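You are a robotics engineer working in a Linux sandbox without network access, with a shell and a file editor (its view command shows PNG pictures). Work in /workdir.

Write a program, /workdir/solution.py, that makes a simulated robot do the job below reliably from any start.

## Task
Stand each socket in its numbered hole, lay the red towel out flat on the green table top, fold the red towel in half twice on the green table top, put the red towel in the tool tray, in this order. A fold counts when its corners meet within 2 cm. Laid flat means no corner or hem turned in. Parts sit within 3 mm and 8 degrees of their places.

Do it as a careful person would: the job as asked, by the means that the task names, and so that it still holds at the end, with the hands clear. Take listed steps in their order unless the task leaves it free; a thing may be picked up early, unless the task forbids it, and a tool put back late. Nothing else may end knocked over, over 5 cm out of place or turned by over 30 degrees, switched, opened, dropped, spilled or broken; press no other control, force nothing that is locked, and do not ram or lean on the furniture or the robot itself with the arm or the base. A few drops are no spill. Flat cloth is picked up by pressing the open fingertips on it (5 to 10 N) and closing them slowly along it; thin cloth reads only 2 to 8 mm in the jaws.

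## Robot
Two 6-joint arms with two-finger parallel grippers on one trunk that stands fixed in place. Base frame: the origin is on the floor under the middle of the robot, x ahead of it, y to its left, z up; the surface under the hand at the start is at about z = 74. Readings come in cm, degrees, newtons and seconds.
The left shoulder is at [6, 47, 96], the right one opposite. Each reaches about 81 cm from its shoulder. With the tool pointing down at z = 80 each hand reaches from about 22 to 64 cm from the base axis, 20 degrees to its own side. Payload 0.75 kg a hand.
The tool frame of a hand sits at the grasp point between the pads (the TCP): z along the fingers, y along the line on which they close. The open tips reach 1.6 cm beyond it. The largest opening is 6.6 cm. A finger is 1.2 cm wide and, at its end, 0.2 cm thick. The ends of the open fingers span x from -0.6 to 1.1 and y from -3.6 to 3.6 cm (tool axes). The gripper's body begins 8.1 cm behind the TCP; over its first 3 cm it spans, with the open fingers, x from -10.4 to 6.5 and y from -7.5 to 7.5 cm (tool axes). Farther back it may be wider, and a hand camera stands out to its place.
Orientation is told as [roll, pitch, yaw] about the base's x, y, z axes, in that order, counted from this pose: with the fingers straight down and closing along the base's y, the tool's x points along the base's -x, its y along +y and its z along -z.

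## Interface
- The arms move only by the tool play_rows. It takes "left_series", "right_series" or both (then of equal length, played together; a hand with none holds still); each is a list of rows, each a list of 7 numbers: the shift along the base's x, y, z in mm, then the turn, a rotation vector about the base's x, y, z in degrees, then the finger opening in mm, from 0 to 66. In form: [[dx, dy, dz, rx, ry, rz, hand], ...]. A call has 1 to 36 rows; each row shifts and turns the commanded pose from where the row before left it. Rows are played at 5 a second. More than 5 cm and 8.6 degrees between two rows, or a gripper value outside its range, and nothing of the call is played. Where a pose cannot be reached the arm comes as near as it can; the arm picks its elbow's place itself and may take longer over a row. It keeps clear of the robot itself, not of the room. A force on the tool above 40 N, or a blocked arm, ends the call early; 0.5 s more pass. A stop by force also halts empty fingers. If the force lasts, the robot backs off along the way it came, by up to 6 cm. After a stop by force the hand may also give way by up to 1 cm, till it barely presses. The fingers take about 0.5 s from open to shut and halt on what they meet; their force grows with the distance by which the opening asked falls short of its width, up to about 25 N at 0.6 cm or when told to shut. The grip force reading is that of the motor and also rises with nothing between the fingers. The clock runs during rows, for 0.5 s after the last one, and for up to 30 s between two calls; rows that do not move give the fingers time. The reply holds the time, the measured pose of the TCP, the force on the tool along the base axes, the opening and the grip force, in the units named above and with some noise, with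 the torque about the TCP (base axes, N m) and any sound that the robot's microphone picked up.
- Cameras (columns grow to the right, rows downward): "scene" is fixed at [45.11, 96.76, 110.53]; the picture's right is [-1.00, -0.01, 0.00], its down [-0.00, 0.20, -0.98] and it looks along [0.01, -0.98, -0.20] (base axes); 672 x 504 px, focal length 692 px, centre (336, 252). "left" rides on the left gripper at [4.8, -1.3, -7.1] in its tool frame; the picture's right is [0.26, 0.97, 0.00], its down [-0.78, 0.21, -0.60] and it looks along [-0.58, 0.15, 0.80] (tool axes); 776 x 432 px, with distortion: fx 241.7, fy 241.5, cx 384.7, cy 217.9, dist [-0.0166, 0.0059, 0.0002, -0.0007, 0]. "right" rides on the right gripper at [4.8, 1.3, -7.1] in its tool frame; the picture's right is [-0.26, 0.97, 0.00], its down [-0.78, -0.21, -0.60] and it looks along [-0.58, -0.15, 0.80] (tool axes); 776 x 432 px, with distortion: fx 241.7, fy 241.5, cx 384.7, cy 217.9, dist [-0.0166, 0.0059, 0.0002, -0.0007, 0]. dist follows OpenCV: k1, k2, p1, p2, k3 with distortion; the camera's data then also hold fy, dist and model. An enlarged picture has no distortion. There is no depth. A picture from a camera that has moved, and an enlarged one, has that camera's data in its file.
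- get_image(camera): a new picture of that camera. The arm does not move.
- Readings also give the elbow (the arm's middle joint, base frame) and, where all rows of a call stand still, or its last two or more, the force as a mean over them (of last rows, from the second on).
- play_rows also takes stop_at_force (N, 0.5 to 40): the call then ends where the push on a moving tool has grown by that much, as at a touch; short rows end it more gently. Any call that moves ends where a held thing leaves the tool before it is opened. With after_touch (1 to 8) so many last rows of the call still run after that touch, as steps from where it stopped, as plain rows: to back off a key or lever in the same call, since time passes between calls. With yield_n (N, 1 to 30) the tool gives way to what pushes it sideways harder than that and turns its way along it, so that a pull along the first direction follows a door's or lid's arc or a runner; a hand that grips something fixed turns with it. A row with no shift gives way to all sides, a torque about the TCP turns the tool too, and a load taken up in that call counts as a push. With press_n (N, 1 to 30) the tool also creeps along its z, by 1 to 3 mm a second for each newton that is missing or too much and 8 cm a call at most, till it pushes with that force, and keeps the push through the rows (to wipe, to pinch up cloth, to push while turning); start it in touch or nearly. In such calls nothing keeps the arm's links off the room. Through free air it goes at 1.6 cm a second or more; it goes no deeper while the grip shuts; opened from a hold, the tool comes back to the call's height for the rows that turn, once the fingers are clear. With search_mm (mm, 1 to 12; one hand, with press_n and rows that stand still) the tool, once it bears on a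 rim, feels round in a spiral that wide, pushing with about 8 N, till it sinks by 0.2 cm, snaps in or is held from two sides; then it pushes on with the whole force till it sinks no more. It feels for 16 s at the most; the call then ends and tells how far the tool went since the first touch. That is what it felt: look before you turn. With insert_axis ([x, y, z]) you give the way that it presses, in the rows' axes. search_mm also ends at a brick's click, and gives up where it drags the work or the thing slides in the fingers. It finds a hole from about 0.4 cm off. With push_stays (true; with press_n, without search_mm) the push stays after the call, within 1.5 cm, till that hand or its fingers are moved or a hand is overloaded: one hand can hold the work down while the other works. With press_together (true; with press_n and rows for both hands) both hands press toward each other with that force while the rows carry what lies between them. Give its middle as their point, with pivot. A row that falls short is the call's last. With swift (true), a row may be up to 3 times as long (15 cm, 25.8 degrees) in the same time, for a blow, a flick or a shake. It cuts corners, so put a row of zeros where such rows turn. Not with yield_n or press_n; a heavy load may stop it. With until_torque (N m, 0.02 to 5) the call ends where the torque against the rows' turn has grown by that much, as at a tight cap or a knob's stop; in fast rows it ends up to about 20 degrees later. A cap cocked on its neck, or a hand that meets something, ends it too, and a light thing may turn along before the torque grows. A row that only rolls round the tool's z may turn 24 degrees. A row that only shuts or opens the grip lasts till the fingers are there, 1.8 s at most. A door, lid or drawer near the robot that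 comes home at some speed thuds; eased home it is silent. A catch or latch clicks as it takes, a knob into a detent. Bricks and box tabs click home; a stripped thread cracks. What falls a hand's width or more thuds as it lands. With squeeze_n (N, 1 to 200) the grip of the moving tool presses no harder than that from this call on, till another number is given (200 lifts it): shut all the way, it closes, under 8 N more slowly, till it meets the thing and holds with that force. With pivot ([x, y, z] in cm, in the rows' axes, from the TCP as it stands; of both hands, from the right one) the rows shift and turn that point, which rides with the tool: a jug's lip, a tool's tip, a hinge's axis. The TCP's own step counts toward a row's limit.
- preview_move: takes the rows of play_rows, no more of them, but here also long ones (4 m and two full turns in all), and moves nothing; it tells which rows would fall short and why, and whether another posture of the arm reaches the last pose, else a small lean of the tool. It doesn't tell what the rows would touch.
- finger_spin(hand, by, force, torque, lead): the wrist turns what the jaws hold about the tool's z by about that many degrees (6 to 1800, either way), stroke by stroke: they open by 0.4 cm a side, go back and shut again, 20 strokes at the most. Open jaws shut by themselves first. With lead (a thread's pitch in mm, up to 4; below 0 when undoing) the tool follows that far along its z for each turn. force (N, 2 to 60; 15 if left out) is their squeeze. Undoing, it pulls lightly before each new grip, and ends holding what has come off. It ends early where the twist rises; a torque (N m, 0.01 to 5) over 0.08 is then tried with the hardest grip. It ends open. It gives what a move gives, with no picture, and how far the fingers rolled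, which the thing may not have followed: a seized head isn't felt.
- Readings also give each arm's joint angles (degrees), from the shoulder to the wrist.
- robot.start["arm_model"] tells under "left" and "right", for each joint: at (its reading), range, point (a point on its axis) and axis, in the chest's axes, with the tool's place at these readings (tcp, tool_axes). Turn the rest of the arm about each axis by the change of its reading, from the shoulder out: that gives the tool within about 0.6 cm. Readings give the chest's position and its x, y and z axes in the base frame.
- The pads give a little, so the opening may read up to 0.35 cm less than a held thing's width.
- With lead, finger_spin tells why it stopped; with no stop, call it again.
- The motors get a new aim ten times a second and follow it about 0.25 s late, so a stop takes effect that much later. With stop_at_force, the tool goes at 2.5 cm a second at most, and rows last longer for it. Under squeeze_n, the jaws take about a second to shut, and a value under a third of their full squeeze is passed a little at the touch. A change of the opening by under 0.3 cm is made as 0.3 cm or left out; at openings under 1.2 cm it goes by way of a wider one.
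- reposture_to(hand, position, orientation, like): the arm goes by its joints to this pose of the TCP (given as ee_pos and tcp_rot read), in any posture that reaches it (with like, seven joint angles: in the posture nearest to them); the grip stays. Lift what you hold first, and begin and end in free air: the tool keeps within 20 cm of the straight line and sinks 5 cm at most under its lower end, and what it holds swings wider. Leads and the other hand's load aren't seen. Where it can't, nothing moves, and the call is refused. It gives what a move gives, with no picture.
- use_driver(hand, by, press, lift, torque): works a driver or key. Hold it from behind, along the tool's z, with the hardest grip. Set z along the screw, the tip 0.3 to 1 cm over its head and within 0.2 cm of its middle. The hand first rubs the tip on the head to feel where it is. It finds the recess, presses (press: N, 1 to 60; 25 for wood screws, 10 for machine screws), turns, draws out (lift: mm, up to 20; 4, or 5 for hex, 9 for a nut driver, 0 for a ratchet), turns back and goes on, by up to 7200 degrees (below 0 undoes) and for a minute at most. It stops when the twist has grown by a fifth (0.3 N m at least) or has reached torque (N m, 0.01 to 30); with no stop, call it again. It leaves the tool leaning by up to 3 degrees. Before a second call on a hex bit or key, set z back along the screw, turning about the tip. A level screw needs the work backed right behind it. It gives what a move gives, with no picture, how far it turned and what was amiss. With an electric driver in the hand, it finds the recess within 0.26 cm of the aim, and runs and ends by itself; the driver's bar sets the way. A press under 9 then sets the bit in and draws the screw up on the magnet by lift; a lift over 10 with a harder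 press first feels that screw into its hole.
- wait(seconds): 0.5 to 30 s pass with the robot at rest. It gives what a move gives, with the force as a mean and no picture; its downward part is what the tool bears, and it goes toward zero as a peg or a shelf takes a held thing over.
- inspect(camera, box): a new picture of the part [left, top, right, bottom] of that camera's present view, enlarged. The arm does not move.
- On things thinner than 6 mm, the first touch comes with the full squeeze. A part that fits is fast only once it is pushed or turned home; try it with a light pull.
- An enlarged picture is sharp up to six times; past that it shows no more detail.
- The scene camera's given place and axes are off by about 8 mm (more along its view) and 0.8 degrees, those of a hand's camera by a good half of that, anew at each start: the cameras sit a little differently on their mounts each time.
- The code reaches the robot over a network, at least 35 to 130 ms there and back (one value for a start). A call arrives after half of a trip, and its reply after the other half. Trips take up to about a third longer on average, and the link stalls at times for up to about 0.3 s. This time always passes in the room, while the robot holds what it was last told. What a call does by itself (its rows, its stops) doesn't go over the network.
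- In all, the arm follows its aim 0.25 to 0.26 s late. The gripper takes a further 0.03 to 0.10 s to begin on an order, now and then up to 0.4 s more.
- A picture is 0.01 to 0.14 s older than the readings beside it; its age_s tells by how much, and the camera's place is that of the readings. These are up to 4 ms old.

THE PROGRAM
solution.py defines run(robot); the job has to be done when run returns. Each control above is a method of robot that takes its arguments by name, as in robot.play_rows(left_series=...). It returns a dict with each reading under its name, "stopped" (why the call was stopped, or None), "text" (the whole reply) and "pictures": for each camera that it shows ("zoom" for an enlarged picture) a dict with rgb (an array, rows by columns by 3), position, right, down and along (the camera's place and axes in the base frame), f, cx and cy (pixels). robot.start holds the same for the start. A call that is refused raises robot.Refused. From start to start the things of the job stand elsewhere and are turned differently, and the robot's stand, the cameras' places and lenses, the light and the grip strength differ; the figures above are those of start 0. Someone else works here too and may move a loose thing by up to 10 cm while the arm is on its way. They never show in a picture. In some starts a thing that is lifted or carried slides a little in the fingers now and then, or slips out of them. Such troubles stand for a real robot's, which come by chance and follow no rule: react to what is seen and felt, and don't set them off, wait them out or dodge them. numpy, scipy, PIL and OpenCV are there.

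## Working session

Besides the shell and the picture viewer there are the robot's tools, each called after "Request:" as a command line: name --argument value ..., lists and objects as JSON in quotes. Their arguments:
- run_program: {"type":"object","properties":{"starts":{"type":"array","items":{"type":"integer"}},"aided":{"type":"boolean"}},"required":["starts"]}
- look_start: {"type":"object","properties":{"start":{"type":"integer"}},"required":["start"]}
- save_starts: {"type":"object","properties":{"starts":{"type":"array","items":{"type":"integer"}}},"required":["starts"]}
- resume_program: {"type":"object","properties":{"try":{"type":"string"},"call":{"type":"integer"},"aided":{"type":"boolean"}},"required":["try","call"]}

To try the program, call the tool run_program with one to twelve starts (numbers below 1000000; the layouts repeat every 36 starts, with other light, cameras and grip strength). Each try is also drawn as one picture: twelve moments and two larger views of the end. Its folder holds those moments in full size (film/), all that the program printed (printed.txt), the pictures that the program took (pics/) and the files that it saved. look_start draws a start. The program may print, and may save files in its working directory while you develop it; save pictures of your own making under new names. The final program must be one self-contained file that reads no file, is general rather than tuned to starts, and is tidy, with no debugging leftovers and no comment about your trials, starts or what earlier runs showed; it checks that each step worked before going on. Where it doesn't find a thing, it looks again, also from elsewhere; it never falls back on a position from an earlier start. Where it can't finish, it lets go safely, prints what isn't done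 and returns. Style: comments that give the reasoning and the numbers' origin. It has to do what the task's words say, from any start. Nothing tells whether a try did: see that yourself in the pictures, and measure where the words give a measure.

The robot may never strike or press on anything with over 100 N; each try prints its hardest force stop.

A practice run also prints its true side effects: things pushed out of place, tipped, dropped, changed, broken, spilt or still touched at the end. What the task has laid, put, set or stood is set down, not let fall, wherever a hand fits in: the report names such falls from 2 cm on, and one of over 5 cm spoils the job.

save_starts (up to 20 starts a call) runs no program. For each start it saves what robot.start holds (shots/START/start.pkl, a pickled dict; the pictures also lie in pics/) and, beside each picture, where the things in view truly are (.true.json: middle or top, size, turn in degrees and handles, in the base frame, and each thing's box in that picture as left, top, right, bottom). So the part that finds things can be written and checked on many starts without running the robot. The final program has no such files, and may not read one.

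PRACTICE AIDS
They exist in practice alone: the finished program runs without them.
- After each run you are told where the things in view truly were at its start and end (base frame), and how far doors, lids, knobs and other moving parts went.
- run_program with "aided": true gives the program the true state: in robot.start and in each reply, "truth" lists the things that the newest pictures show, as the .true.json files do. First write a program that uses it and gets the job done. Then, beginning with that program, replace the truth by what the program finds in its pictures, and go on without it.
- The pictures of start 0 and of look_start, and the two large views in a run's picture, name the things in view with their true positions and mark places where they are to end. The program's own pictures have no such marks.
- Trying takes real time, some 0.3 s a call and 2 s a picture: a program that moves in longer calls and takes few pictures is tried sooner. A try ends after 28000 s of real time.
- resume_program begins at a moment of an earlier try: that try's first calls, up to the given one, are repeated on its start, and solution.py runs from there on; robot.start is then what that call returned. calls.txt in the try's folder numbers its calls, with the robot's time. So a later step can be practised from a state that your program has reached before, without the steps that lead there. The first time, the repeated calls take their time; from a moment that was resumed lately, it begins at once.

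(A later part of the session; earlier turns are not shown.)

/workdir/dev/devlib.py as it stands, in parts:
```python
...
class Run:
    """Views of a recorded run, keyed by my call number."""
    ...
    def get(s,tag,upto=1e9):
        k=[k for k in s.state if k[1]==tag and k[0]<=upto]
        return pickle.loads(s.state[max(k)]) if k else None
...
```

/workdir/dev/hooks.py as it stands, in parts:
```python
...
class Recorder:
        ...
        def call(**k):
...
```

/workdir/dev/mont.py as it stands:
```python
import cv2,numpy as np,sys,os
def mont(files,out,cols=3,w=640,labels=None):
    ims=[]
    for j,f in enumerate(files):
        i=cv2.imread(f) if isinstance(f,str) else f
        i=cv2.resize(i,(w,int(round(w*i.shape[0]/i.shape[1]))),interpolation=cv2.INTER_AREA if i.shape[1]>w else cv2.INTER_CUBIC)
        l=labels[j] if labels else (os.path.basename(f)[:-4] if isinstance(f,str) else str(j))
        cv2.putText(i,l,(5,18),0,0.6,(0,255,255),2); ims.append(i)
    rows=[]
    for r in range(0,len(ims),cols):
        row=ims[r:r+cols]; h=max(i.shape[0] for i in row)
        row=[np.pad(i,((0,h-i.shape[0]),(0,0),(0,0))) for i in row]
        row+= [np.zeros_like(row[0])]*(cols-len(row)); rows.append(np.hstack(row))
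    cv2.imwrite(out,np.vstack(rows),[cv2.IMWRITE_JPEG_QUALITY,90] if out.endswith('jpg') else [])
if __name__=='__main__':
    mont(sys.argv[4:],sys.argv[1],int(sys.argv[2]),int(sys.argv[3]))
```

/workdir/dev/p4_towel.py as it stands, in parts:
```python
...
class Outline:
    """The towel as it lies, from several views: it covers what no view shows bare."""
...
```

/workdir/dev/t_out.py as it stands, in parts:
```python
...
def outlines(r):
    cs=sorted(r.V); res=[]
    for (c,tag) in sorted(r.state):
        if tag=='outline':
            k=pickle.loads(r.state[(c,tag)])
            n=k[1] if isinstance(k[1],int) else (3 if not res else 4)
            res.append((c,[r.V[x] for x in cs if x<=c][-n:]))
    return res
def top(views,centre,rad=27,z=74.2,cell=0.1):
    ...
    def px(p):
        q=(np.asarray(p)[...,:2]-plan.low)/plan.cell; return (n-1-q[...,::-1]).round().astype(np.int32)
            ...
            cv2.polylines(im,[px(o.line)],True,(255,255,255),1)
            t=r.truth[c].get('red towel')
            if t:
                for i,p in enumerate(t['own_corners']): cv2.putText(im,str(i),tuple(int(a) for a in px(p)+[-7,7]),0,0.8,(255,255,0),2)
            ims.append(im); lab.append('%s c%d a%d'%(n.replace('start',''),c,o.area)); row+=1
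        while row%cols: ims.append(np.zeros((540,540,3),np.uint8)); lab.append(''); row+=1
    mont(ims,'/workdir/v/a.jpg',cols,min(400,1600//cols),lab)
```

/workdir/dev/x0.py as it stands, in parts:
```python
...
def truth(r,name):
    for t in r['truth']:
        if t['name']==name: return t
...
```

```bash
cd /workdir/dev; cat > t_o2.py <<'E'
# usage: t_o2.py COLS run:call[,call..] ...   (outline at or after the call)
from t_out import *
ims=[];lab=[]; cols=int(sys.argv[1]); rad=float(os.environ.get('RAD',27))
for a in sys.argv[2:]:
    n,cs=a.split(':'); n=n.replace('_','_start'); r=Run(n); O=outlines(r)
    if '-' in cs: lo,hi=map(int,cs.split('-')); sel=[x for x in O if lo<=x[0]<=hi]
    else: sel=[next(x for x in O if x[0]>=int(c)) for c in cs.split(',')]
    for c,views in sel:
        o=Outline(views); im,px=top(views,o.middle,rad,cell=rad/270)
        if not os.environ.get('NOLINE'): cv2.polylines(im,[px(o.line)],True,(255,255,255),1)
        t=r.truth[c].get('red towel')
        if t:
            for i,p in enumerate(t['own_corners']):
                q=tuple(int(a) for a in px(p)); cv2.circle(im,q,3,(255,255,0),-1); cv2.putText(im,str(i),(q[0]+4,q[1]+7),0,0.7,(255,255,0),2)
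        ims.append(im); lab.append('%s c%d a%d'%(n.replace('start',''),c,o.area))
mont(ims,'/workdir/v/a.jpg',cols,min(540,1600//cols),lab)
E
grep -n OUTLINE ../runs/020_start{37,42}/notes.txt | cut -c1-170; RAD=23 NOLINE=1 python3 t_o2.py 4 020_37:150-215 020_42:130-175 020_43:180-200 020_46:245-265
```

```text
../runs/020_start37/notes.txt:5:[c24 t34 w105] OUTLINE area 319 middle [ 50.4  -16.21] [20.48 24.64] [15.8  14.27] 2.95 None
../runs/020_start37/notes.txt:14:[c45 t69 w342] OUTLINE area 376 middle [45.92  2.29] [21.58 21.58] [19.15 17.21] 3.11 None
../runs/020_start37/notes.txt:23:[c65 t97 w486] OUTLINE area 417 middle [43.79 -1.35] [28.82 22.99] [20.92 17.43] 7.07 None
../runs/020_start37/notes.txt:36:[c95 t148 w750] OUTLINE area 940 middle [45.34  2.94] [40.64 25.87] [29.55 31.21] 3.32 None
../runs/020_start37/notes.txt:49:[c123 t196 w939] OUTLINE area 1111 middle [42.14 -1.52] [29.5  28.57] [39.37 38.73] 2.38 None
../runs/020_start37/notes.txt:62:[c152 t243 w1121] OUTLINE area 1153 middle [44.14  0.93] [29.37 29.39] [39.35 39.28] 0.59 0
../runs/020_start37/notes.txt:72:[c173 t282 w1282] OUTLINE area 575 middle [36.6  -2.78] [14.96 14.59] [39.59 38.74] 1.05 1
../runs/020_start37/notes.txt:82:[c192 t308 w1367] OUTLINE area 561 middle [36.89 -1.73] [13.94 15.3 ] [38.73 38.69] 0.92 1
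../runs/020_start37/notes.txt:93:[c213 t344 w1474] OUTLINE area 283 middle [ 39.27 -17.66] [19.68 21.44] [17.04 12.23] 4.53 None
../runs/020_start37/notes.txt:104:[c234 t378 w1562] OUTLINE area 314 middle [48.27 -6.63] [19.36 22.78] [19.24 13.29] 3.83 None
../runs/020_start37/notes.txt:113:[c254 t406 w1647] OUTLINE area 319 middle [41.59  7.21] [18.23 23.89] [19.93 13.8 ] 3.85 None
../runs/020_start37/notes.txt:123:[c277 t446 w1802] OUTLINE area 326 middle [42.62 17.25] [14.58 18.38] [21.39 20.4 ] 2.51 None
../runs/020_start37/notes.txt:125:[c283 t454 w1815] OUTLINE area 320 middle [42.63 17.12] [14.2  18.61] [21.34 20.11] 2.37 None
../runs/020_start37/notes.txt:134:[c304 t484 w1923] OUTLINE area 338 middle [42.04  2.36] [15.3  24.06] [17.31 26.68] 9.96 None
../runs/020_start42/notes.txt:5:[c24 t35 w110] OUTLINE area 306 middle [ 42.7  -17.12] [10.24 26.85] [20.08 31.85] 11.95 None
../runs/020_start42/notes.txt:14:[c45 t69 w276] OUTLINE area 588 middle [43.63 -9.08] [24.91 16.67] [36.39 31.84] 3.26 None
../runs/020_start42/notes.txt:27:[c74 t119 w564] OUTLINE area 781 middle [50.66  3.36] [37.43 29.89] [20.57 30.27] 1.64 None
../runs/020_start42/notes.txt:40:[c103 t170 w797] OUTLINE area 1115 middle [42.35 -0.91] [29.23 28.82] [38.2  38.92] 0.74 None
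../runs/020_start42/notes.txt:53:[c131 t216 w984] OUTLINE area 1158 middle [43.12  0.11] [29.3  29.51] [39.42 39.36] 0.54 0
../runs/020_start42/notes.txt:63:[c153 t258 w1163] OUTLINE area 587 middle [36.24 -2.97] [14.73 14.89] [39.85 39.49] 0.80 1
../runs/020_start42/notes.txt:74:[c174 t296 w1311] OUTLINE area 286 middle [ 39.4  -15.33] [18.94 21.38] [13.72 14.98] 1.50 None
../runs/020_start42/notes.txt:89:[c200 t344 w1511] OUTLINE area 334 middle [55.88 -2.79] [15.05 27.82] [19.61 33.33] 17.59 None
../runs/020_start42/notes.txt:98:[c220 t373 w1578] OUTLINE area 440 middle [50.37  2.52] [27.49 20.94] [20.6  26.05] 9.02 None
../runs/020_start42/notes.txt:107:[c240 t402 w1662] OUTLINE area 441 middle [47.43 -5.51] [27.07 21.42] [20.8  25.65] 8.78 None
../runs/020_start42/notes.txt:120:[c269 t453 w1894] OUTLINE area 451 middle [57.21  4.31] [14.55 15.74] [30.1  41.84] 2.95 None
../runs/020_start42/notes.txt:133:[c299 t502 w2104] OUTLINE area 402 middle [51.32  0.54] [14.03 11.02] [33.43 39.92] 1.96 None
```

View /workdir/v/a.jpg

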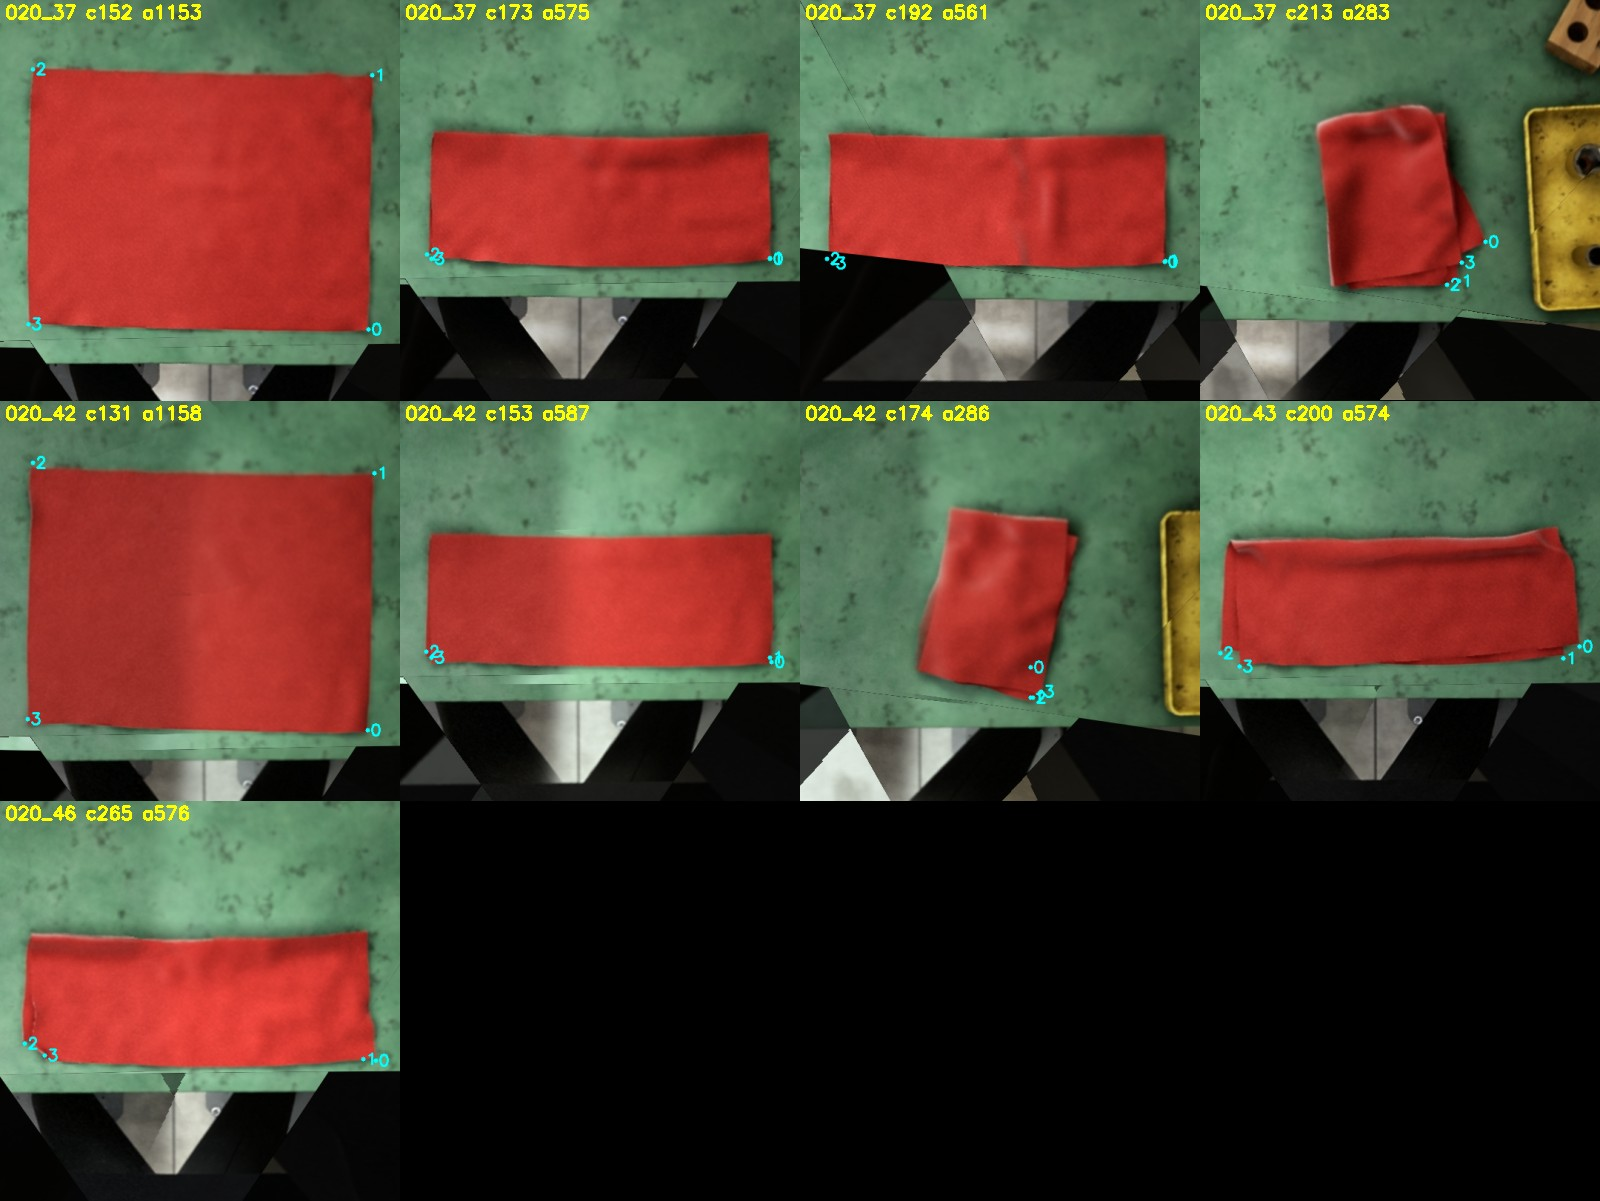

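```bash
cd /workdir/dev; cat > t_stage.py <<'E'
import sys,re,ast,numpy as np
np.set_printoptions(precision=1,suppress=True,linewidth=200)
for a in sys.argv[1:]:
    n,cs=a.split(':'); lo,hi=map(int,cs.split('-')); print('==',n)
    for l in open('/workdir/runs/%s/notes.txt'%n.replace('_','_start')):
        m=re.match(r'\[c(\d+) t(\d+) w\d+\] (.*)',l)
        if not m or not lo<=int(m.group(1))<=hi: continue
        t=m.group(3); k=re.search(r'\[\[.*\]\]',t)
        if k and not t.startswith('pinch ('):
            c=np.array(ast.literal_eval(k.group(0))); print(' c'+m.group(1),t.split()[0].ljust(8),' '.join(str(x) for x in c),' | 0-1',c[0]-c[1],'3-2',c[3]-c[2])
        elif not t.startswith(('MEET','OUTLINE')): print(' c'+m.group(1),t[:200])
E
python3 t_stage.py 020_37:152-213 020_42:131-174 020_43:178-200 020_46:244-265
```

```text
== 020_37
 c152 seen     [ 29.3 -18.4  74.8] [ 58.5 -18.8  74.1] [59.2 20.2 74.4] [29.9 20.7 74.1]  | 0-1 [-29.2   0.4   0.7] 3-2 [-29.3   0.5  -0.3]
 c152 FLAT
 c152 FOLD1 True
 c160 pinch ('left', -90, 0, 0.25, 0.25, 23.0) ('right', 89, 0, 0.25, 0.25, 23.3) 7.00 [(0.25, 23.0)] [(0.25, 23.3)]
 c160 pinched  [ 31.7 -18.3  74.8] [ 56.6 -18.9  74.1] [57.4 20.4 74.3] [32.4 20.8 74.1]  | 0-1 [-24.9   0.6   0.7] 3-2 [-25.    0.4  -0.2]
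 c161 up       [ 43.6 -18.5  75.3] [ 44.6 -18.3  75.1] [45.9 20.7 75.5] [45.3 20.4 75.6]  | 0-1 [-1.  -0.2  0.2] 3-2 [-0.6 -0.3  0.1]
 c162 hanging  [ 21.2 -22.5  75.8] [ 22.1 -22.3  75.6] [22.3 16.8 75.5] [21.9 16.5 75.7]  | 0-1 [-0.9 -0.2  0.2] 3-2 [-0.4 -0.3  0.2]
 c164 down     [ 29.8 -22.4  74.9] [ 29.9 -22.4  74.1] [30.3 17.1 74.1] [29.9 16.6 74.6]  | 0-1 [-0.1  0.   0.8] 3-2 [-0.4 -0.5  0.5]
 c166 left     [ 29.8 -22.4  74.9] [ 29.9 -22.4  74.1] [30.3 17.1 74.1] [29.8 16.6 74.6]  | 0-1 [-0.1  0.   0.8] 3-2 [-0.5 -0.5  0.5]
 c173 seen     [ 29.8 -22.4  74.9] [ 29.9 -22.4  74.1] [30.3 17.1 74.1] [29.8 16.6 74.6]  | 0-1 [-0.1  0.   0.8] 3-2 [-0.5 -0.5  0.5]
 c173 FOLD2 8.00 True
 c180 pinch ('right', 0, 0, 1.02, 0.95, 19.7) 8.00 [(0.95, 19.7)]
 c180 pinched  [ 29.6 -19.4  75. ] [ 29.7 -19.4  74.1] [30.1 15.9 74.1] [29.6 15.2 74.6]  | 0-1 [-0.1  0.   0.9] 3-2 [-0.5 -0.7  0.5]
 c181 HALVES [23. 17.] [ 18.47  17.76 -16.84 -16.84]
 c183 pressed  [ 29.6 -19.4  75. ] [ 29.7 -19.5  74.1] [30.1 16.  74.1] [29.6 15.3 74.6]  | 0-1 [-0.1  0.1  0.9] 3-2 [-0.5 -0.7  0.5]
 c184 opened   [ 29.7 -20.7  75. ] [ 29.8 -20.8  74.1] [30.1 18.1 74.1] [29.6 17.4 74.5]  | 0-1 [-0.1  0.1  0.9] 3-2 [-0.5 -0.7  0.4]
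 c185 left     [ 29.7 -20.7  75. ] [ 29.8 -20.8  74.1] [30.1 18.1 74.1] [29.6 17.4 74.5]  | 0-1 [-0.1  0.1  0.9] 3-2 [-0.5 -0.7  0.4]
 c192 seen     [ 29.7 -20.7  75. ] [ 29.8 -20.8  74.1] [30.1 18.1 74.1] [29.6 17.4 74.5]  | 0-1 [-0.1  0.1  0.9] 3-2 [-0.5 -0.7  0.4]
 c192 FOLD2 8.00 True
 c199 pinch ('right', 0, 0, 0.3, 0.3, 22.8) 8.00 [(0.3, 22.8)]
 c199 pinched  [ 29.1 -17.   75. ] [ 29.2 -17.6  74.1] [30.3 16.2 74.1] [29.7 14.9 74.4]  | 0-1 [-0.1  0.6  0.9] 3-2 [-0.6 -1.3  0.3]
 c200 HALVES [16.8 17. ] [ 17.12  15.81 -16.09 -16.69]
 c201 up       [30.9 -6.3 78.1] [30.7 -3.2 75.6] [32.  -1.5 75.4] [30.6 -2.1 78.3]  | 0-1 [ 0.2 -3.1  2.5] 3-2 [-1.4 -0.6  2.9]
 c202 hanging  [ 26.3 -23.2  77.6] [ 23.3 -22.8  75.1] [ 21.7 -21.4  74.8] [ 22.1 -23.   77.8]  | 0-1 [ 3.  -0.4  2.5] 3-2 [ 0.4 -1.6  3. ]
 c204 down     [ 34.4 -27.5  74.1] [ 29.9 -24.5  74.1] [ 29.6 -23.1  74.1] [ 32.  -24.8  74.6]  | 0-1 [ 4.5 -3.   0. ] 3-2 [ 2.4 -1.7  0.5]
 c206 left     [ 34.4 -27.5  74.1] [ 29.9 -24.5  74.1] [ 29.5 -23.1  74.1] [ 32.  -24.8  74.6]  | 0-1 [ 4.5 -3.   0. ] 3-2 [ 2.5 -1.7  0.5]
 c213 seen     [ 34.4 -27.5  74.1] [ 29.9 -24.5  74.1] [ 29.5 -23.1  74.1] [ 32.  -24.8  74.6]  | 0-1 [ 4.5 -3.   0. ] 3-2 [ 2.5 -1.7  0.5]
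 c213 REOPEN 2.00
== 020_42
 c131 seen     [ 28.2 -19.2  74.1] [ 57.8 -20.   74.4] [59.  19.3 74.3] [29.5 19.9 74.3]  | 0-1 [-29.6   0.8  -0.3] 3-2 [-29.5   0.6   0. ]
 c131 FLAT
 c131 FOLD1 True
 c140 pinch ('left', -91, 0, 0.3, 0.24, 32.4) ('right', 88, 0, 0.48, 0.24, 32.2) 7.00 [(0.27, 7.6), (0.24, 32.4)] [(0.24, 32.0)]
 c140 pinched  [ 30.1 -19.4  74.1] [ 55.6 -20.2  74.4] [56.9 19.3 74.5] [31.3 19.6 74.3]  | 0-1 [-25.5   0.8  -0.3] 3-2 [-25.6   0.3  -0.2]
 c141 up       [ 43.2 -19.   75.6] [ 43.8 -19.6  75.8] [45.9 19.5 75.5] [44.  19.  75.5]  | 0-1 [-0.6  0.6 -0.2] 3-2 [-1.9 -0.5  0. ]
 c142 hanging  [ 21.  -22.1  75.4] [ 21.3 -22.5  75.5] [23.6 16.7 75.4] [21.7 16.3 75.3]  | 0-1 [-0.3  0.4 -0.1] 3-2 [-1.9 -0.4 -0.1]
 c144 down     [ 29.2 -22.7  74.2] [ 29.7 -22.6  74.1] [30.4 17.1 74.1] [29.7 16.5 74.7]  | 0-1 [-0.5 -0.1  0.1] 3-2 [-0.7 -0.6  0.6]
 c146 left     [ 29.2 -22.7  74.2] [ 29.7 -22.6  74.1] [30.4 17.  74.1] [29.7 16.4 74.7]  | 0-1 [-0.5 -0.1  0.1] 3-2 [-0.7 -0.6  0.6]
 c153 seen     [ 29.2 -22.7  74.2] [ 29.7 -22.6  74.1] [30.4 17.  74.1] [29.7 16.4 74.7]  | 0-1 [-0.5 -0.1  0.1] 3-2 [-0.7 -0.6  0.6]
 c153 FOLD2 8.00 True
 c160 pinch ('right', 0, 0, 0.36, 0.36, 31.6) 8.00 [(0.36, 31.6)]
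 c160 pinched  [ 30.3 -19.2  74.2] [ 30.7 -19.3  74.1] [31.9 14.8 74.1] [31.3 14.3 74.7]  | 0-1 [-0.4  0.1  0.1] 3-2 [-0.6 -0.5  0.6]
 c161 HALVES [16.9 17.1] [ 17.14  16.63 -16.87 -16.97]
 c162 up       [32.8 -1.3 76.7] [33.7 -1.7 74.6] [34.2 -1.  74.4] [33.3  0.  76. ]  | 0-1 [-0.9  0.4  2.1] 3-2 [-0.9  1.   1.6]
 c163 hanging  [ 19.1 -21.   76.3] [ 19.8 -20.1  73.7] [ 19.6 -19.6  73.6] [ 17.7 -19.2  74.8]  | 0-1 [-0.7 -0.9  2.6] 3-2 [-1.9  0.4  1.2]
 c165 down     [ 31.7 -18.9  74.1] [ 28.2 -18.8  74.1] [ 28.2 -19.2  74.2] [ 29.  -20.1  74.5]  | 0-1 [ 3.5 -0.1  0. ] 3-2 [ 0.8 -0.9  0.3]
 c167 left     [ 31.7 -18.9  74.1] [ 28.2 -18.9  74.1] [ 28.2 -19.2  74.2] [ 28.9 -20.1  74.4]  | 0-1 [3.5 0.  0. ] 3-2 [ 0.7 -0.9  0.2]
 c174 seen     [ 31.7 -18.9  74.1] [ 28.2 -18.9  74.1] [ 28.2 -19.2  74.2] [ 28.9 -20.1  74.4]  | 0-1 [3.5 0.  0. ] 3-2 [ 0.7 -0.9  0.2]
 c174 REOPEN 3.50
 c174 CHOSEN -0.33 [ 48.59 -23.2 ] 0.87 None [31.64 -6.14] 0.10 None best 0.86
== 020_43
 c178 seen     [ 29.1 -17.1  74.1] [ 58.  -18.2  74.5] [59.5 21.1 74.3] [29.8 21.6 74.1]  | 0-1 [-28.9   1.1  -0.4] 3-2 [-29.7   0.5  -0.2]
 c178 FLAT
 c178 FOLD1 True
 c187 pinch ('left', -91, 0, 0.32, 0.24, 26.3) ('right', 88, 0, 0.36, 0.24, 26.0) 7.00 [(0.28, 4.6), (0.24, 26.3)] [(0.24, 25.8)]
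 c187 pinched  [ 33.  -18.1  74.1] [ 56.  -17.3  74.4] [55.6 22.2 74.3] [32.4 21.3 74.1]  | 0-1 [-23.   -0.8  -0.3] 3-2 [-23.2  -0.9  -0.2]
 c188 up       [ 45.3 -18.4  77.5] [ 45.6 -16.4  75.7] [47.2 22.9 77.2] [46.  20.4 75.7]  | 0-1 [-0.3 -2.   1.8] 3-2 [-1.2 -2.5 -1.5]
 c189 hanging  [ 24.1 -23.4  77.7] [ 24.2 -21.4  75.9] [21.1 17.9 76.8] [20.7 15.5 75.3]  | 0-1 [-0.1 -2.   1.8] 3-2 [-0.4 -2.4 -1.5]
 c191 down     [ 31.6 -23.7  74.1] [ 30.2 -21.9  74.1] [30.7 17.7 74.1] [29.1 15.5 74.3]  | 0-1 [ 1.4 -1.8  0. ] 3-2 [-1.6 -2.2  0.2]
 c193 left     [ 31.5 -23.7  74.1] [ 30.1 -21.9  74.1] [30.7 17.6 74.1] [29.2 15.4 74.2]  | 0-1 [ 1.4 -1.8  0. ] 3-2 [-1.5 -2.2  0.1]
 c200 seen     [ 31.5 -23.7  74.1] [ 30.1 -21.9  74.1] [30.7 17.6 74.1] [29.2 15.4 74.2]  | 0-1 [ 1.4 -1.8  0. ] 3-2 [-1.5 -2.2  0.1]
 c200 REOPEN 2.00
 c200 CHOSEN 0.07 [ 45.14 -20.79] 0.89 None [43.15 16.64] 0.89 None best 0.07
== 020_46
 c244 seen     [ 28.  -19.3  74.4] [ 56.5 -17.   74.6] [55.6 20.9 74.1] [28.2 18.8 75.3]  | 0-1 [-28.5  -2.3  -0.2] 3-2 [-27.4  -2.1   1.2]
 c244 FLAT
 c244 FOLD1 True
 c252 pinch ('left', -86, 0, 0.36, 0.25, 26.0) ('right', 93, 0, 0.25, 0.25, 26.2) 7.00 [(0.25, 26.0)] [(0.25, 26.2)]
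 c252 pinched  [ 30.  -18.7  74.4] [ 54.9 -16.9  74.6] [52.6 22.  74.1] [30.9 19.5 75.3]  | 0-1 [-24.9  -1.8  -0.2] 3-2 [-21.7  -2.5   1.2]
 c253 up       [ 40.8 -18.7  76. ] [ 43.  -17.2  75.7] [40.8 21.5 77.7] [40.2 19.  76.4]  | 0-1 [-2.2 -1.5  0.3] 3-2 [-0.6 -2.5 -1.3]
 c254 hanging  [ 19.8 -23.2  76. ] [ 22.1 -21.7  75.7] [20.2 17.  77.7] [19.5 14.5 76.4]  | 0-1 [-2.3 -1.5  0.3] 3-2 [-0.7 -2.5 -1.3]
 c256 down     [ 29.3 -23.5  74.4] [ 29.4 -22.2  74.1] [31.1 16.8 74.8] [29.9 14.5 75.5]  | 0-1 [-0.1 -1.3  0.3] 3-2 [-1.2 -2.3  0.7]
 c258 left     [ 29.2 -23.5  74.3] [ 29.3 -22.1  74.1] [31.1 16.8 74.7] [29.8 14.5 75.5]  | 0-1 [-0.1 -1.4  0.2] 3-2 [-1.3 -2.3  0.8]
 c265 seen     [ 29.2 -23.5  74.3] [ 29.3 -22.1  74.1] [31.1 16.8 74.7] [29.8 14.5 75.5]  | 0-1 [-0.1 -1.4  0.2] 3-2 [-1.3 -2.3  0.8]
 c265 REOPEN 2.00
 c265 CHOSEN 2.52 [ 43.86 -22.61] 0.28 None [43.49 16.12] 0.42 None best 2.52
```

```bash
cd /workdir/dev; python3 - <<'E'
from devlib import *
from mont import mont
ims=[];lab=[]
for n,cs in (('020_start42',[161]),('020_start37',[181,200]),('020_start51',None),('020_start36',None)):
    r=Run(n)
    if cs is None:
        cs=[int(l.split()[0][2:]) for l in open(r.d+'/notes.txt') if 'HALVES' in l][:2 if '36' in n else 1]
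    for c in cs: ims.append(r.V[c].rgb[:,:,::-1].copy()); lab.append('%s c%d'%(n,c))
mont(ims,'/workdir/v/a.jpg',2,776,lab)
E
grep -n "FOLD2" ../runs/018_*/notes.txt | cut -c1-120
```

```text
../runs/018_start20/notes.txt:67:[c140 t262 w786] FOLD2 edge True
../runs/018_start20/notes.txt:75:[c156 t289 w839] FOLD2 edge True
../runs/018_start29/notes.txt:54:[c116 t217 w657] FOLD2 edge True
../runs/018_start5/notes.txt:67:[c141 t252 w822] FOLD2 edge True
../runs/018_start8/notes.txt:80:[c163 t298 w913] FOLD2 edge False
```

View /workdir/v/a.jpg

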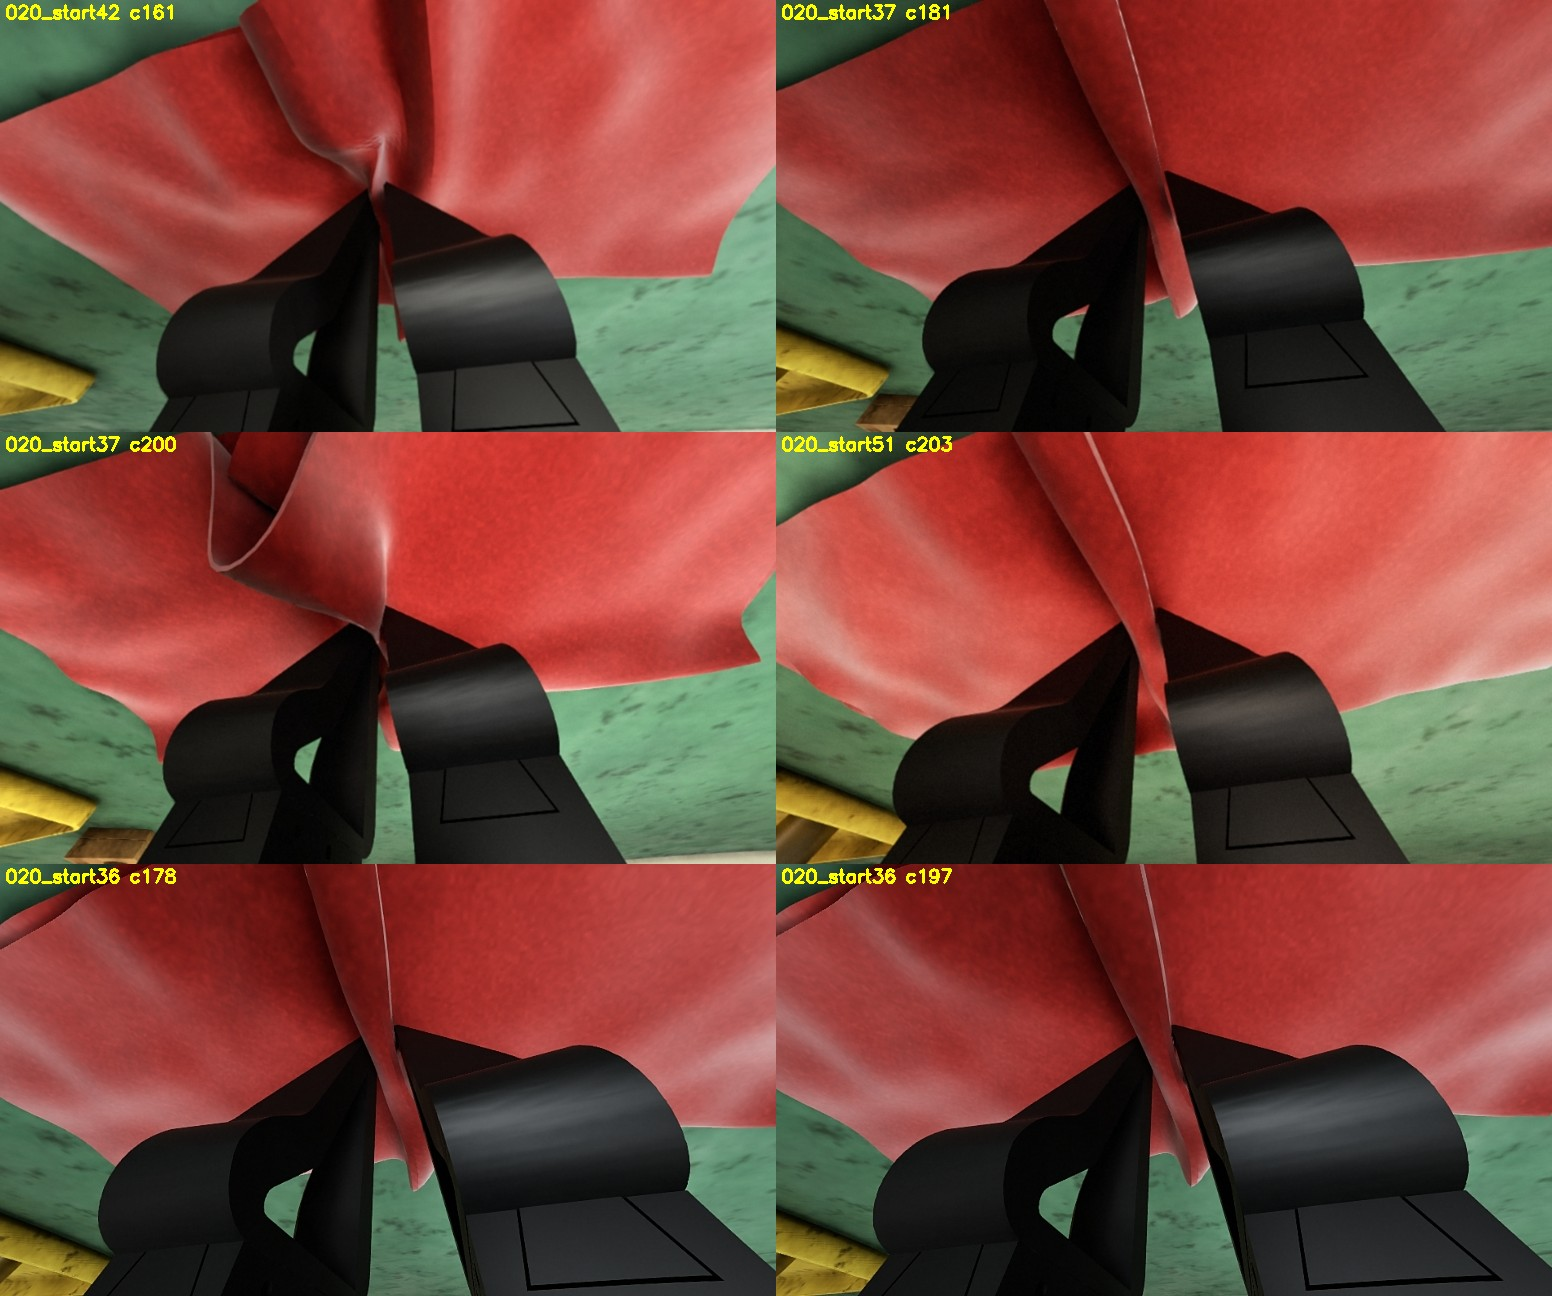

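```bash
cd /workdir/dev; grep -h -A3 "FOLD2" ../runs/020_*/notes.txt | grep -E "pinch \(|HALVES|STOPPED" | cut -c1-170; python3 t_stage.py 018_20:140-175 018_29:116-135 018_5:141-160 018_8:163-180 | cut -c1-150 | grep -vE "seen|left  |pressed"
```

```text
[c177 t288 w1246] pinch ('right', 1, 0, 1.03, 0.94, 18.9) 11.00 [(0.94, 18.9)]
[c178 t288 w1248] HALVES [23.  18.7] [ 17.99  16.5  -17.53 -17.62]
[c196 t315 w1349] pinch ('right', 1, 0, 1.04, 0.97, 18.2) 8.00 [(0.97, 18.2)]
[c197 t315 w1351] HALVES [23. 19.] [ 18.01  16.12 -17.7  -17.71]
[c215 t343 w1419] pinch ('right', 1, 0, 1.08, 1.0, 18.1) 8.00 [(1.0, 18.1)]
[c216 t343 w1420] HALVES [23.  18.6] [ 18.44  16.35 -17.15 -17.16]
[c234 t369 w1476] pinch ('right', 1, 0, 1.06, 0.98, 19.0) 8.00 [(0.98, 19.0)]
[c235 t369 w1478] HALVES [23.  18.8] [ 18.36  16.07 -17.43 -17.44]
[c252 t394 w1531] STOPPED stopped in row 6 (right hand): the held thing left the tool; the commanded pose is now the measured one
[c253 t395 w1536] pinch ('right', 1, 0, 1.26, 0.91, 22.0) 11.00 [(0.91, 22.0)]
[c272 t422 w1607] pinch ('right', 1, 0, 1.08, 1.03, 20.0) 8.00 [(1.03, 20.0)]
[c273 t422 w1609] HALVES [23. 19.] [ 17.97  15.48 -17.34 -17.53]
[c291 t450 w1692] pinch ('right', 1, 5, 1.07, 1.0, 17.8) 11.00 [(1.0, 17.8)]
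[c292 t450 w1693] HALVES [23.  18.9] [ 18.03  15.44 -17.09 -17.18]
[c180 t294 w1323] pinch ('right', 0, 0, 1.02, 0.95, 19.7) 8.00 [(0.95, 19.7)]
[c181 t294 w1325] HALVES [23. 17.] [ 18.47  17.76 -16.84 -16.84]
[c199 t319 w1399] pinch ('right', 0, 0, 0.3, 0.3, 22.8) 8.00 [(0.3, 22.8)]
[c200 t319 w1401] HALVES [16.8 17. ] [ 17.12  15.81 -16.09 -16.69]
[c160 t270 w1202] pinch ('right', 0, 0, 0.36, 0.36, 31.6) 8.00 [(0.36, 31.6)]
[c161 t270 w1203] HALVES [16.9 17.1] [ 17.14  16.63 -16.87 -16.97]
[c122 t202 w898] pinch ('right', 0, 0, 0.48, 0.32, 22.8) 8.00 [(0.32, 22.8)]
[c123 t202 w900] HALVES [23.  17.4] [ 17.18  16.39 -15.91 -16.2 ]
[c202 t353 w1472] pinch ('right', -2, 0, 1.03, 0.99, 17.7) 8.00 [(0.99, 17.7)]
[c203 t353 w1473] HALVES [23. 18.] [ 17.97  17.47 -16.73 -17.76]
== 018_20
 c140 FOLD2 edge True
 c147 STOPPED stopped in row 5 (right hand): the held thing left the tool; the commanded pose is now the measured one
 c147 pinch ('right', 0, 0, 0.0, 0.0, 21.1)
 c147 pinched  [29.3 20.7 74.1] [29.  20.8 74.7] [ 29.7 -16.6  75.8] [ 30.9 -15.9  75.1]  | 0-1 [ 0.3 -0.1 -0.6] 3-2 [ 1.2  0.7 -0.7]
 c156 FOLD2 edge True
 c163 pinch ('right', 0, 0, 0.32, 0.22, 26.9)
 c163 pinched  [30.1 22.5 74.1] [29.7 21.6 74.6] [ 30.  -13.   75.8] [ 31.1 -12.3  75.1]  | 0-1 [ 0.4  0.9 -0.5] 3-2 [ 1.1  0.7 -0.7]
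 c164 up       [34.6 10.  74.1] [32.1  3.  74.6] [31.5  1.1 78.1] [41.1 -1.4 75.3]  | 0-1 [ 2.5  7.  -0.5] 3-2 [ 9.6 -2.5 -2.8]
 c164 0.22
 c166 hanging  [22.7 -5.1 64.9] [ 22.  -14.8  72.4] [ 23.6 -15.9  76.1] [28.8 -5.1 75.3]  | 0-1 [ 0.7  9.7 -7.5] 3-2 [ 5.2 10.8 -0.8]
 c168 down     [20.6 -5.4 69.9] [ 28.9 -21.   74.1] [ 31.1 -17.2  74.6] [36.8 -4.1 75.2]  | 0-1 [-8.3 15.6 -4.2] 3-2 [ 5.7 13.1  0.6]
 c169 opened   [20.7 -5.4 69.6] [ 28.8 -21.1  74.1] [ 31.1 -17.3  74.6] [36.8 -4.1 75.1]  | 0-1 [-8.1 15.7 -4.5] 3-2 [ 5.7 13.2  0.5]
== 018_29
 c116 FOLD2 edge True
 c123 pinch ('right', 0, 0, 0.41, 0.41, 32.9)
 c123 pinched  [ 30.  -16.7  74.2] [ 30.2 -16.7  74.1] [29.6 18.1 74.1] [29.2 17.9 74.6]  | 0-1 [-0.2  0.   0.1] 3-2 [-0.4 -0.2  0.5]
 c124 up       [29.7 -2.4 77.5] [31.4 -1.5 76.7] [30.6  0.7 74.1] [30.7  1.1 74.1]  | 0-1 [-1.7 -0.9  0.8] 3-2 [0.1 0.4 0. ]
 c124 0.39
 c126 hanging  [ 23.3 -16.2  76.1] [ 22.3 -14.8  75.2] [ 21.1 -15.4  72.6] [ 19.8 -15.8  72.8]  | 0-1 [ 1.  -1.4  0.9] 3-2 [-1.3 -0.4  0.2]
 c128 down     [ 31.  -16.1  74.1] [ 30.3 -14.9  74.2] [ 27.1 -15.9  74.1] [ 27.1 -16.3  74.4]  | 0-1 [ 0.7 -1.2 -0.1] 3-2 [ 0.  -0.4  0.3]
 c129 opened   [ 31.  -16.1  74.1] [ 30.3 -14.9  74.2] [ 27.1 -15.9  74.1] [ 27.1 -16.3  74.4]  | 0-1 [ 0.7 -1.2 -0.1] 3-2 [ 0.  -0.4  0.3]
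== 018_5
 c141 FOLD2 edge True
 c148 pinch ('right', 0, 0, 0.9, 0.39, 8.4)
 c148 pinched  [ 29.8 -18.7  74.1] [ 30.4 -19.   74.1] [30.6 16.2 74.1] [30.7 15.2 74.3]  | 0-1 [-0.6  0.3  0. ] 3-2 [ 0.1 -1.   0.2]
 c149 up       [29.8 -0.7 76.7] [31.2 -1.1 75.8] [30.5 -0.7 75.9] [30.6 -0.5 77.8]  | 0-1 [-1.4  0.4  0.9] 3-2 [0.1 0.2 1.9]
 c149 0.39
 c151 hanging  [ 21.8 -17.8  74.7] [ 22.3 -16.2  73.8] [ 21.5 -16.9  73.9] [ 21.1 -16.7  76.1]  | 0-1 [-0.5 -1.6  0.9] 3-2 [-0.4  0.2  2.2]
 c153 down     [ 29.8 -18.1  74.1] [ 29.2 -16.8  74.2] [ 29.1 -17.5  74.2] [ 30.6 -17.9  74.5]  | 0-1 [ 0.6 -1.3 -0.1] 3-2 [ 1.5 -0.4  0.3]
 c154 opened   [ 29.9 -18.1  74.1] [ 29.2 -16.9  74.2] [ 29.1 -17.5  74.2] [ 30.6 -17.9  74.5]  | 0-1 [ 0.7 -1.2 -0.1] 3-2 [ 1.5 -0.4  0.3]
== 018_8
 c163 FOLD2 edge False
 c170 pinch ('right', 0, 0, 0.5, 0.42, 4.1)
 c170 pinched  [27.8 16.  74.1] [27.7 15.6 74.6] [ 29.8 -15.8  74.1] [ 30.3 -16.3  74.1]  | 0-1 [ 0.1  0.4 -0.5] 3-2 [ 0.5 -0.5  0. ]
 c171 up       [28.4  0.2 75.7] [28.9  0.8 76.2] [30.5 -1.9 77.7] [33.5 -1.7 76.6]  | 0-1 [-0.5 -0.6 -0.5] 3-2 [ 3.   0.2 -1.1]
 c171 0.42
 c173 hanging  [ 22.9 -16.4  73.1] [ 21.8 -16.5  73.8] [ 25.8 -16.5  75.7] [ 26.4 -13.   74.5]  | 0-1 [ 1.1  0.1 -0.7] 3-2 [ 0.6  3.5 -1.2]
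 c175 down     [ 32.1 -18.4  74.1] [ 32.5 -18.5  74.5] [ 36.3 -17.3  74.1] [ 34.1 -12.4  74.1]  | 0-1 [-0.4  0.1 -0.4] 3-2 [-2.2  4.9  0. ]
 c176 opened   [ 32.1 -18.4  74.1] [ 32.5 -18.5  74.5] [ 36.3 -17.3  74.2] [ 34.  -12.4  74.1]  | 0-1 [-0.4  0.1 -0.4] 3-2 [-2.3  4.9 -0.1]
```

```bash
cd /workdir/dev; grep -E "STOPPED|KEY" ../runs/020_*/notes.txt | sed 's/.*runs.020_//; s/notes.txt://' | cut -c1-230; python3 t_stage.py 020_39:153-180 020_48:160-189 | cut -c1-170
```

```text
start36/[c156 t252 w1061] STOPPED stopped in row 6 (right hand): the held thing left the tool; the commanded pose is now the measured one
start36/[c252 t394 w1531] STOPPED stopped in row 6 (right hand): the held thing left the tool; the commanded pose is now the measured one
start39/[c60 t95 w399] STOPPED stopped in row 1 (right hand): the held thing left the tool; the commanded pose is now the measured one
start39/[c167 t275 w1140] STOPPED stopped in row 13 (left hand): the arm was blocked; the commanded pose is now the measured one
start39/[c194 t323 w1322] STOPPED stopped in row 12 (left hand): the arm was blocked; the commanded pose is now the measured one
start39/[c221 t370 w1459] STOPPED stopped in row 11 (left hand): the arm was blocked; the commanded pose is now the measured one
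start39/[c274 t466 w1849] STOPPED stopped in row 11 (left hand): the arm was blocked; the commanded pose is now the measured one
start39/[c274 t466 w1849] KEY right hand out of reach, approached as far as the arm can row 10 (row 10: the arm is stretched; short by 0.8 cm and 1.0 degrees)
start45/[c67 t115 w549] STOPPED stopped in row 3 (left hand): the arm was blocked; the commanded pose is now the measured one
start45/[c159 t278 w1285] KEY right hand out of reach, approached as far as the arm can row 2 (row 2: the arm is stretched; short by 2.2 cm and 0.0 degrees)
start46/[c143 t238 w1133] STOPPED stopped in row 14 (left hand): the arm was blocked; the commanded pose is now the measured one
start48/[c176 t297 w1155] STOPPED stopped in row 14 (left hand): the arm was blocked; the commanded pose is now the measured one
start49/[c285 t457 w1780] KEY right hand out of reach, approached as far as the arm can row 1 (row 1: the arm would meet the robot's body; short by 0.7 cm and 1.0 degrees)
start49/[c286 t458 w1784] KEY right hand out of reach, approached as far as the arm can row 5 (row 5: the arm would meet the robot's body; short by 0.5 cm and 0.0 degrees)
start49/[c291 t466 w1814] KEY right hand out of reach, approached as far as the arm can row 6 (row 6: the arm would meet the robot's body; short by 1.0 cm and 0.0 degrees)
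start53/[c112 t172 w766] KEY left hand out of reach, approached as far as the arm can row 3 (row 3: the arm is stretched; short by 1.0 cm and 0.0 degrees)
start53/[c202 t320 w1369] STOPPED stopped in row 12 (left hand): the arm was blocked; the commanded pose is now the measured one
== 020_39
 c153 seen     [ 40.2 -15.2  74.1] [58.5 -7.7 74.3] [65.3 16.6 74.6] [36.2 13.4 74.6]  | 0-1 [-18.3  -7.5  -0.2] 3-2 [-29.1  -3.2   0. ]
 c153 CHOSEN 3.39 [65.33 15.93] 0.28 2 [36.67 12.89] 0.10 3 best 3.39
 c161 pinch ('left', -66, 30, 0.2, 0.2, 33.3) ('right', 49, 30, 0.24, 0.2, 32.8) 6.00 [(0.2, 33.3)] [(0.2, 32.8)]
 c161 pinched  [ 39.9 -14.8  74.1] [58.1 -7.  74.3] [60.4 15.9 74.5] [39.3  9.  74.1]  | 0-1 [-18.2  -7.8  -0.2] 3-2 [-21.1  -6.9  -0.4]
 c161 spread False 74 7 123
 c166 eased 18.36 30.49 0.20 0.24
 c166 taut     [ 48.8 -15.4  74.1] [51.9  5.1 78.2] [48.1 11.8 93.4] [49.6 -9.8 94.1]  | 0-1 [ -3.1 -20.5  -4.1] 3-2 [  1.5 -21.6   0.7]
 c167 STOPPED stopped in row 13 (left hand): the arm was blocked; the commanded pose is now the measured one
 c167 hanging  [ 52.1 -19.5  74.1] [68.4  0.3 74.1] [ 62.3   1.  101.2] [ 50.5 -15.5  99.1]  | 0-1 [-16.3 -19.8   0. ] 3-2 [-11.8 -16.5  -2.1]
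 c167 down     [ 52.1 -19.5  74.1] [68.4  0.3 74.1] [ 62.3   1.  101.2] [ 50.5 -15.5  99.1]  | 0-1 [-16.3 -19.8   0. ] 3-2 [-11.8 -16.5  -2.1]
 c170 pressed  [ 54.8 -19.2  74.1] [67.5  1.8 74.1] [51.8  3.5 74.3] [ 50.1 -16.   74.3]  | 0-1 [-12.7 -21.    0. ] 3-2 [ -1.7 -19.5   0. ]
 c171 opened   [ 55.2 -18.4  74.1] [67.4  3.1 74.1] [53.  10.3 74.5] [ 43.  -18.   74.1]  | 0-1 [-12.2 -21.5   0. ] 3-2 [-10.  -28.3  -0.4]
 c172 left     [ 55.2 -18.4  74.1] [67.4  3.1 74.1] [52.6 10.  74.8] [ 42.8 -16.7  74.4]  | 0-1 [-12.2 -21.5   0. ] 3-2 [ -9.8 -26.7  -0.4]
 c173 left     [ 55.2 -18.4  74.1] [67.4  3.1 74.1] [52.6 10.  74.8] [ 42.8 -16.7  74.4]  | 0-1 [-12.2 -21.5   0. ] 3-2 [ -9.8 -26.7  -0.4]
 c180 seen     [ 55.2 -18.4  74.1] [67.4  3.1 74.1] [52.6 10.  74.8] [ 42.8 -16.7  74.4]  | 0-1 [-12.2 -21.5   0. ] 3-2 [ -9.8 -26.7  -0.4]
 c180 CHOSEN 2.36 [50.78  9.89] 0.89 2 [ 43.   -17.16] 0.32 3 best 2.36
== 020_48
 c160 seen     [58.4 19.2 74.1] [29.  19.6 74.4] [ 27.2 -19.4  74.3] [ 50.  -12.2  74.1]  | 0-1 [29.4 -0.4 -0.3] 3-2 [22.8  7.2 -0.2]
 c160 CHOSEN 3.64 [58.32 18.39] 0.09 0 [29.22 19.26] 0.09 1 best 3.64
 c169 pinch ('left', -93, 30, 0.19, 0.19, 28.3) ('right', 45, 35, 0.27, 0.24, 29.5) 6.00 [(0.19, 29.4)] [(0.27, 9.3), (0.24, 29.5)]
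 c169 pinched  [52.1 19.7 74.1] [33.  15.  74.1] [ 27.  -18.7  74.2] [ 50.  -11.6  74.1]  | 0-1 [19.1  4.7  0. ] 3-2 [23.   7.1 -0.1]
 c169 spread False 74 -18 120
 c175 eased 20.43 32.00 0.19 0.24
 c175 taut     [48.7 12.4 95.7] [49.5 -9.1 94.2] [ 38.4 -17.7  75. ] [53.2  0.4 74.1]  | 0-1 [-0.8 21.5  1.5] 3-2 [14.8 18.1 -0.9]
 c176 STOPPED stopped in row 14 (left hand): the arm was blocked; the commanded pose is now the measured one
 c176 hanging  [ 63.    2.4 105. ] [ 50.8 -15.  100.5] [ 45.8 -16.8  74.6] [60.6  3.7 74.1]  | 0-1 [12.2 17.4  4.5] 3-2 [14.8 20.5 -0.5]
 c176 down     [ 63.    2.4 105. ] [ 50.8 -15.  100.5] [ 45.8 -16.8  74.6] [60.6  3.7 74.1]  | 0-1 [12.2 17.4  4.5] 3-2 [14.8 20.5 -0.5]
 c179 pressed  [51.6  3.  74.3] [ 51.3 -15.1  74.4] [ 46.5 -16.4  75.1] [59.3  1.7 74.1]  | 0-1 [ 0.3 18.1 -0.1] 3-2 [12.8 18.1 -1. ]
 c180 opened   [55.1 11.  74.2] [ 45.8 -17.3  74.6] [ 45.  -16.8  74.5] [59.   2.2 74.1]  | 0-1 [ 9.3 28.3 -0.4] 3-2 [14.  19.  -0.4]
 c181 left     [54.2 10.2 74.4] [ 46.1 -17.3  74.4] [ 45.2 -16.6  74.3] [59.1  2.4 74.1]  | 0-1 [ 8.1 27.5  0. ] 3-2 [13.9 19.  -0.2]
 c182 left     [54.2 10.2 74.4] [ 46.1 -17.3  74.4] [ 45.2 -16.6  74.3] [59.1  2.4 74.1]  | 0-1 [ 8.1 27.5  0. ] 3-2 [13.9 19.  -0.2]
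 c189 seen     [54.2 10.2 74.4] [ 46.1 -17.3  74.4] [ 45.2 -16.6  74.3] [59.1  2.4 74.1]  | 0-1 [ 8.1 27.5  0. ] 3-2 [13.9 19.  -0.2]
 c189 CHOSEN 1.63 [ 45.49 -17.14] 0.94 2 [54.36  9.5 ] 0.41 0 best 1.63
```

```bash
cd /workdir/dev; RAD=27 NOLINE=1 python3 t_o2.py 6 020_40:60-300 020_48:40-280 020_45:20-290
```

```text
(no output)
```

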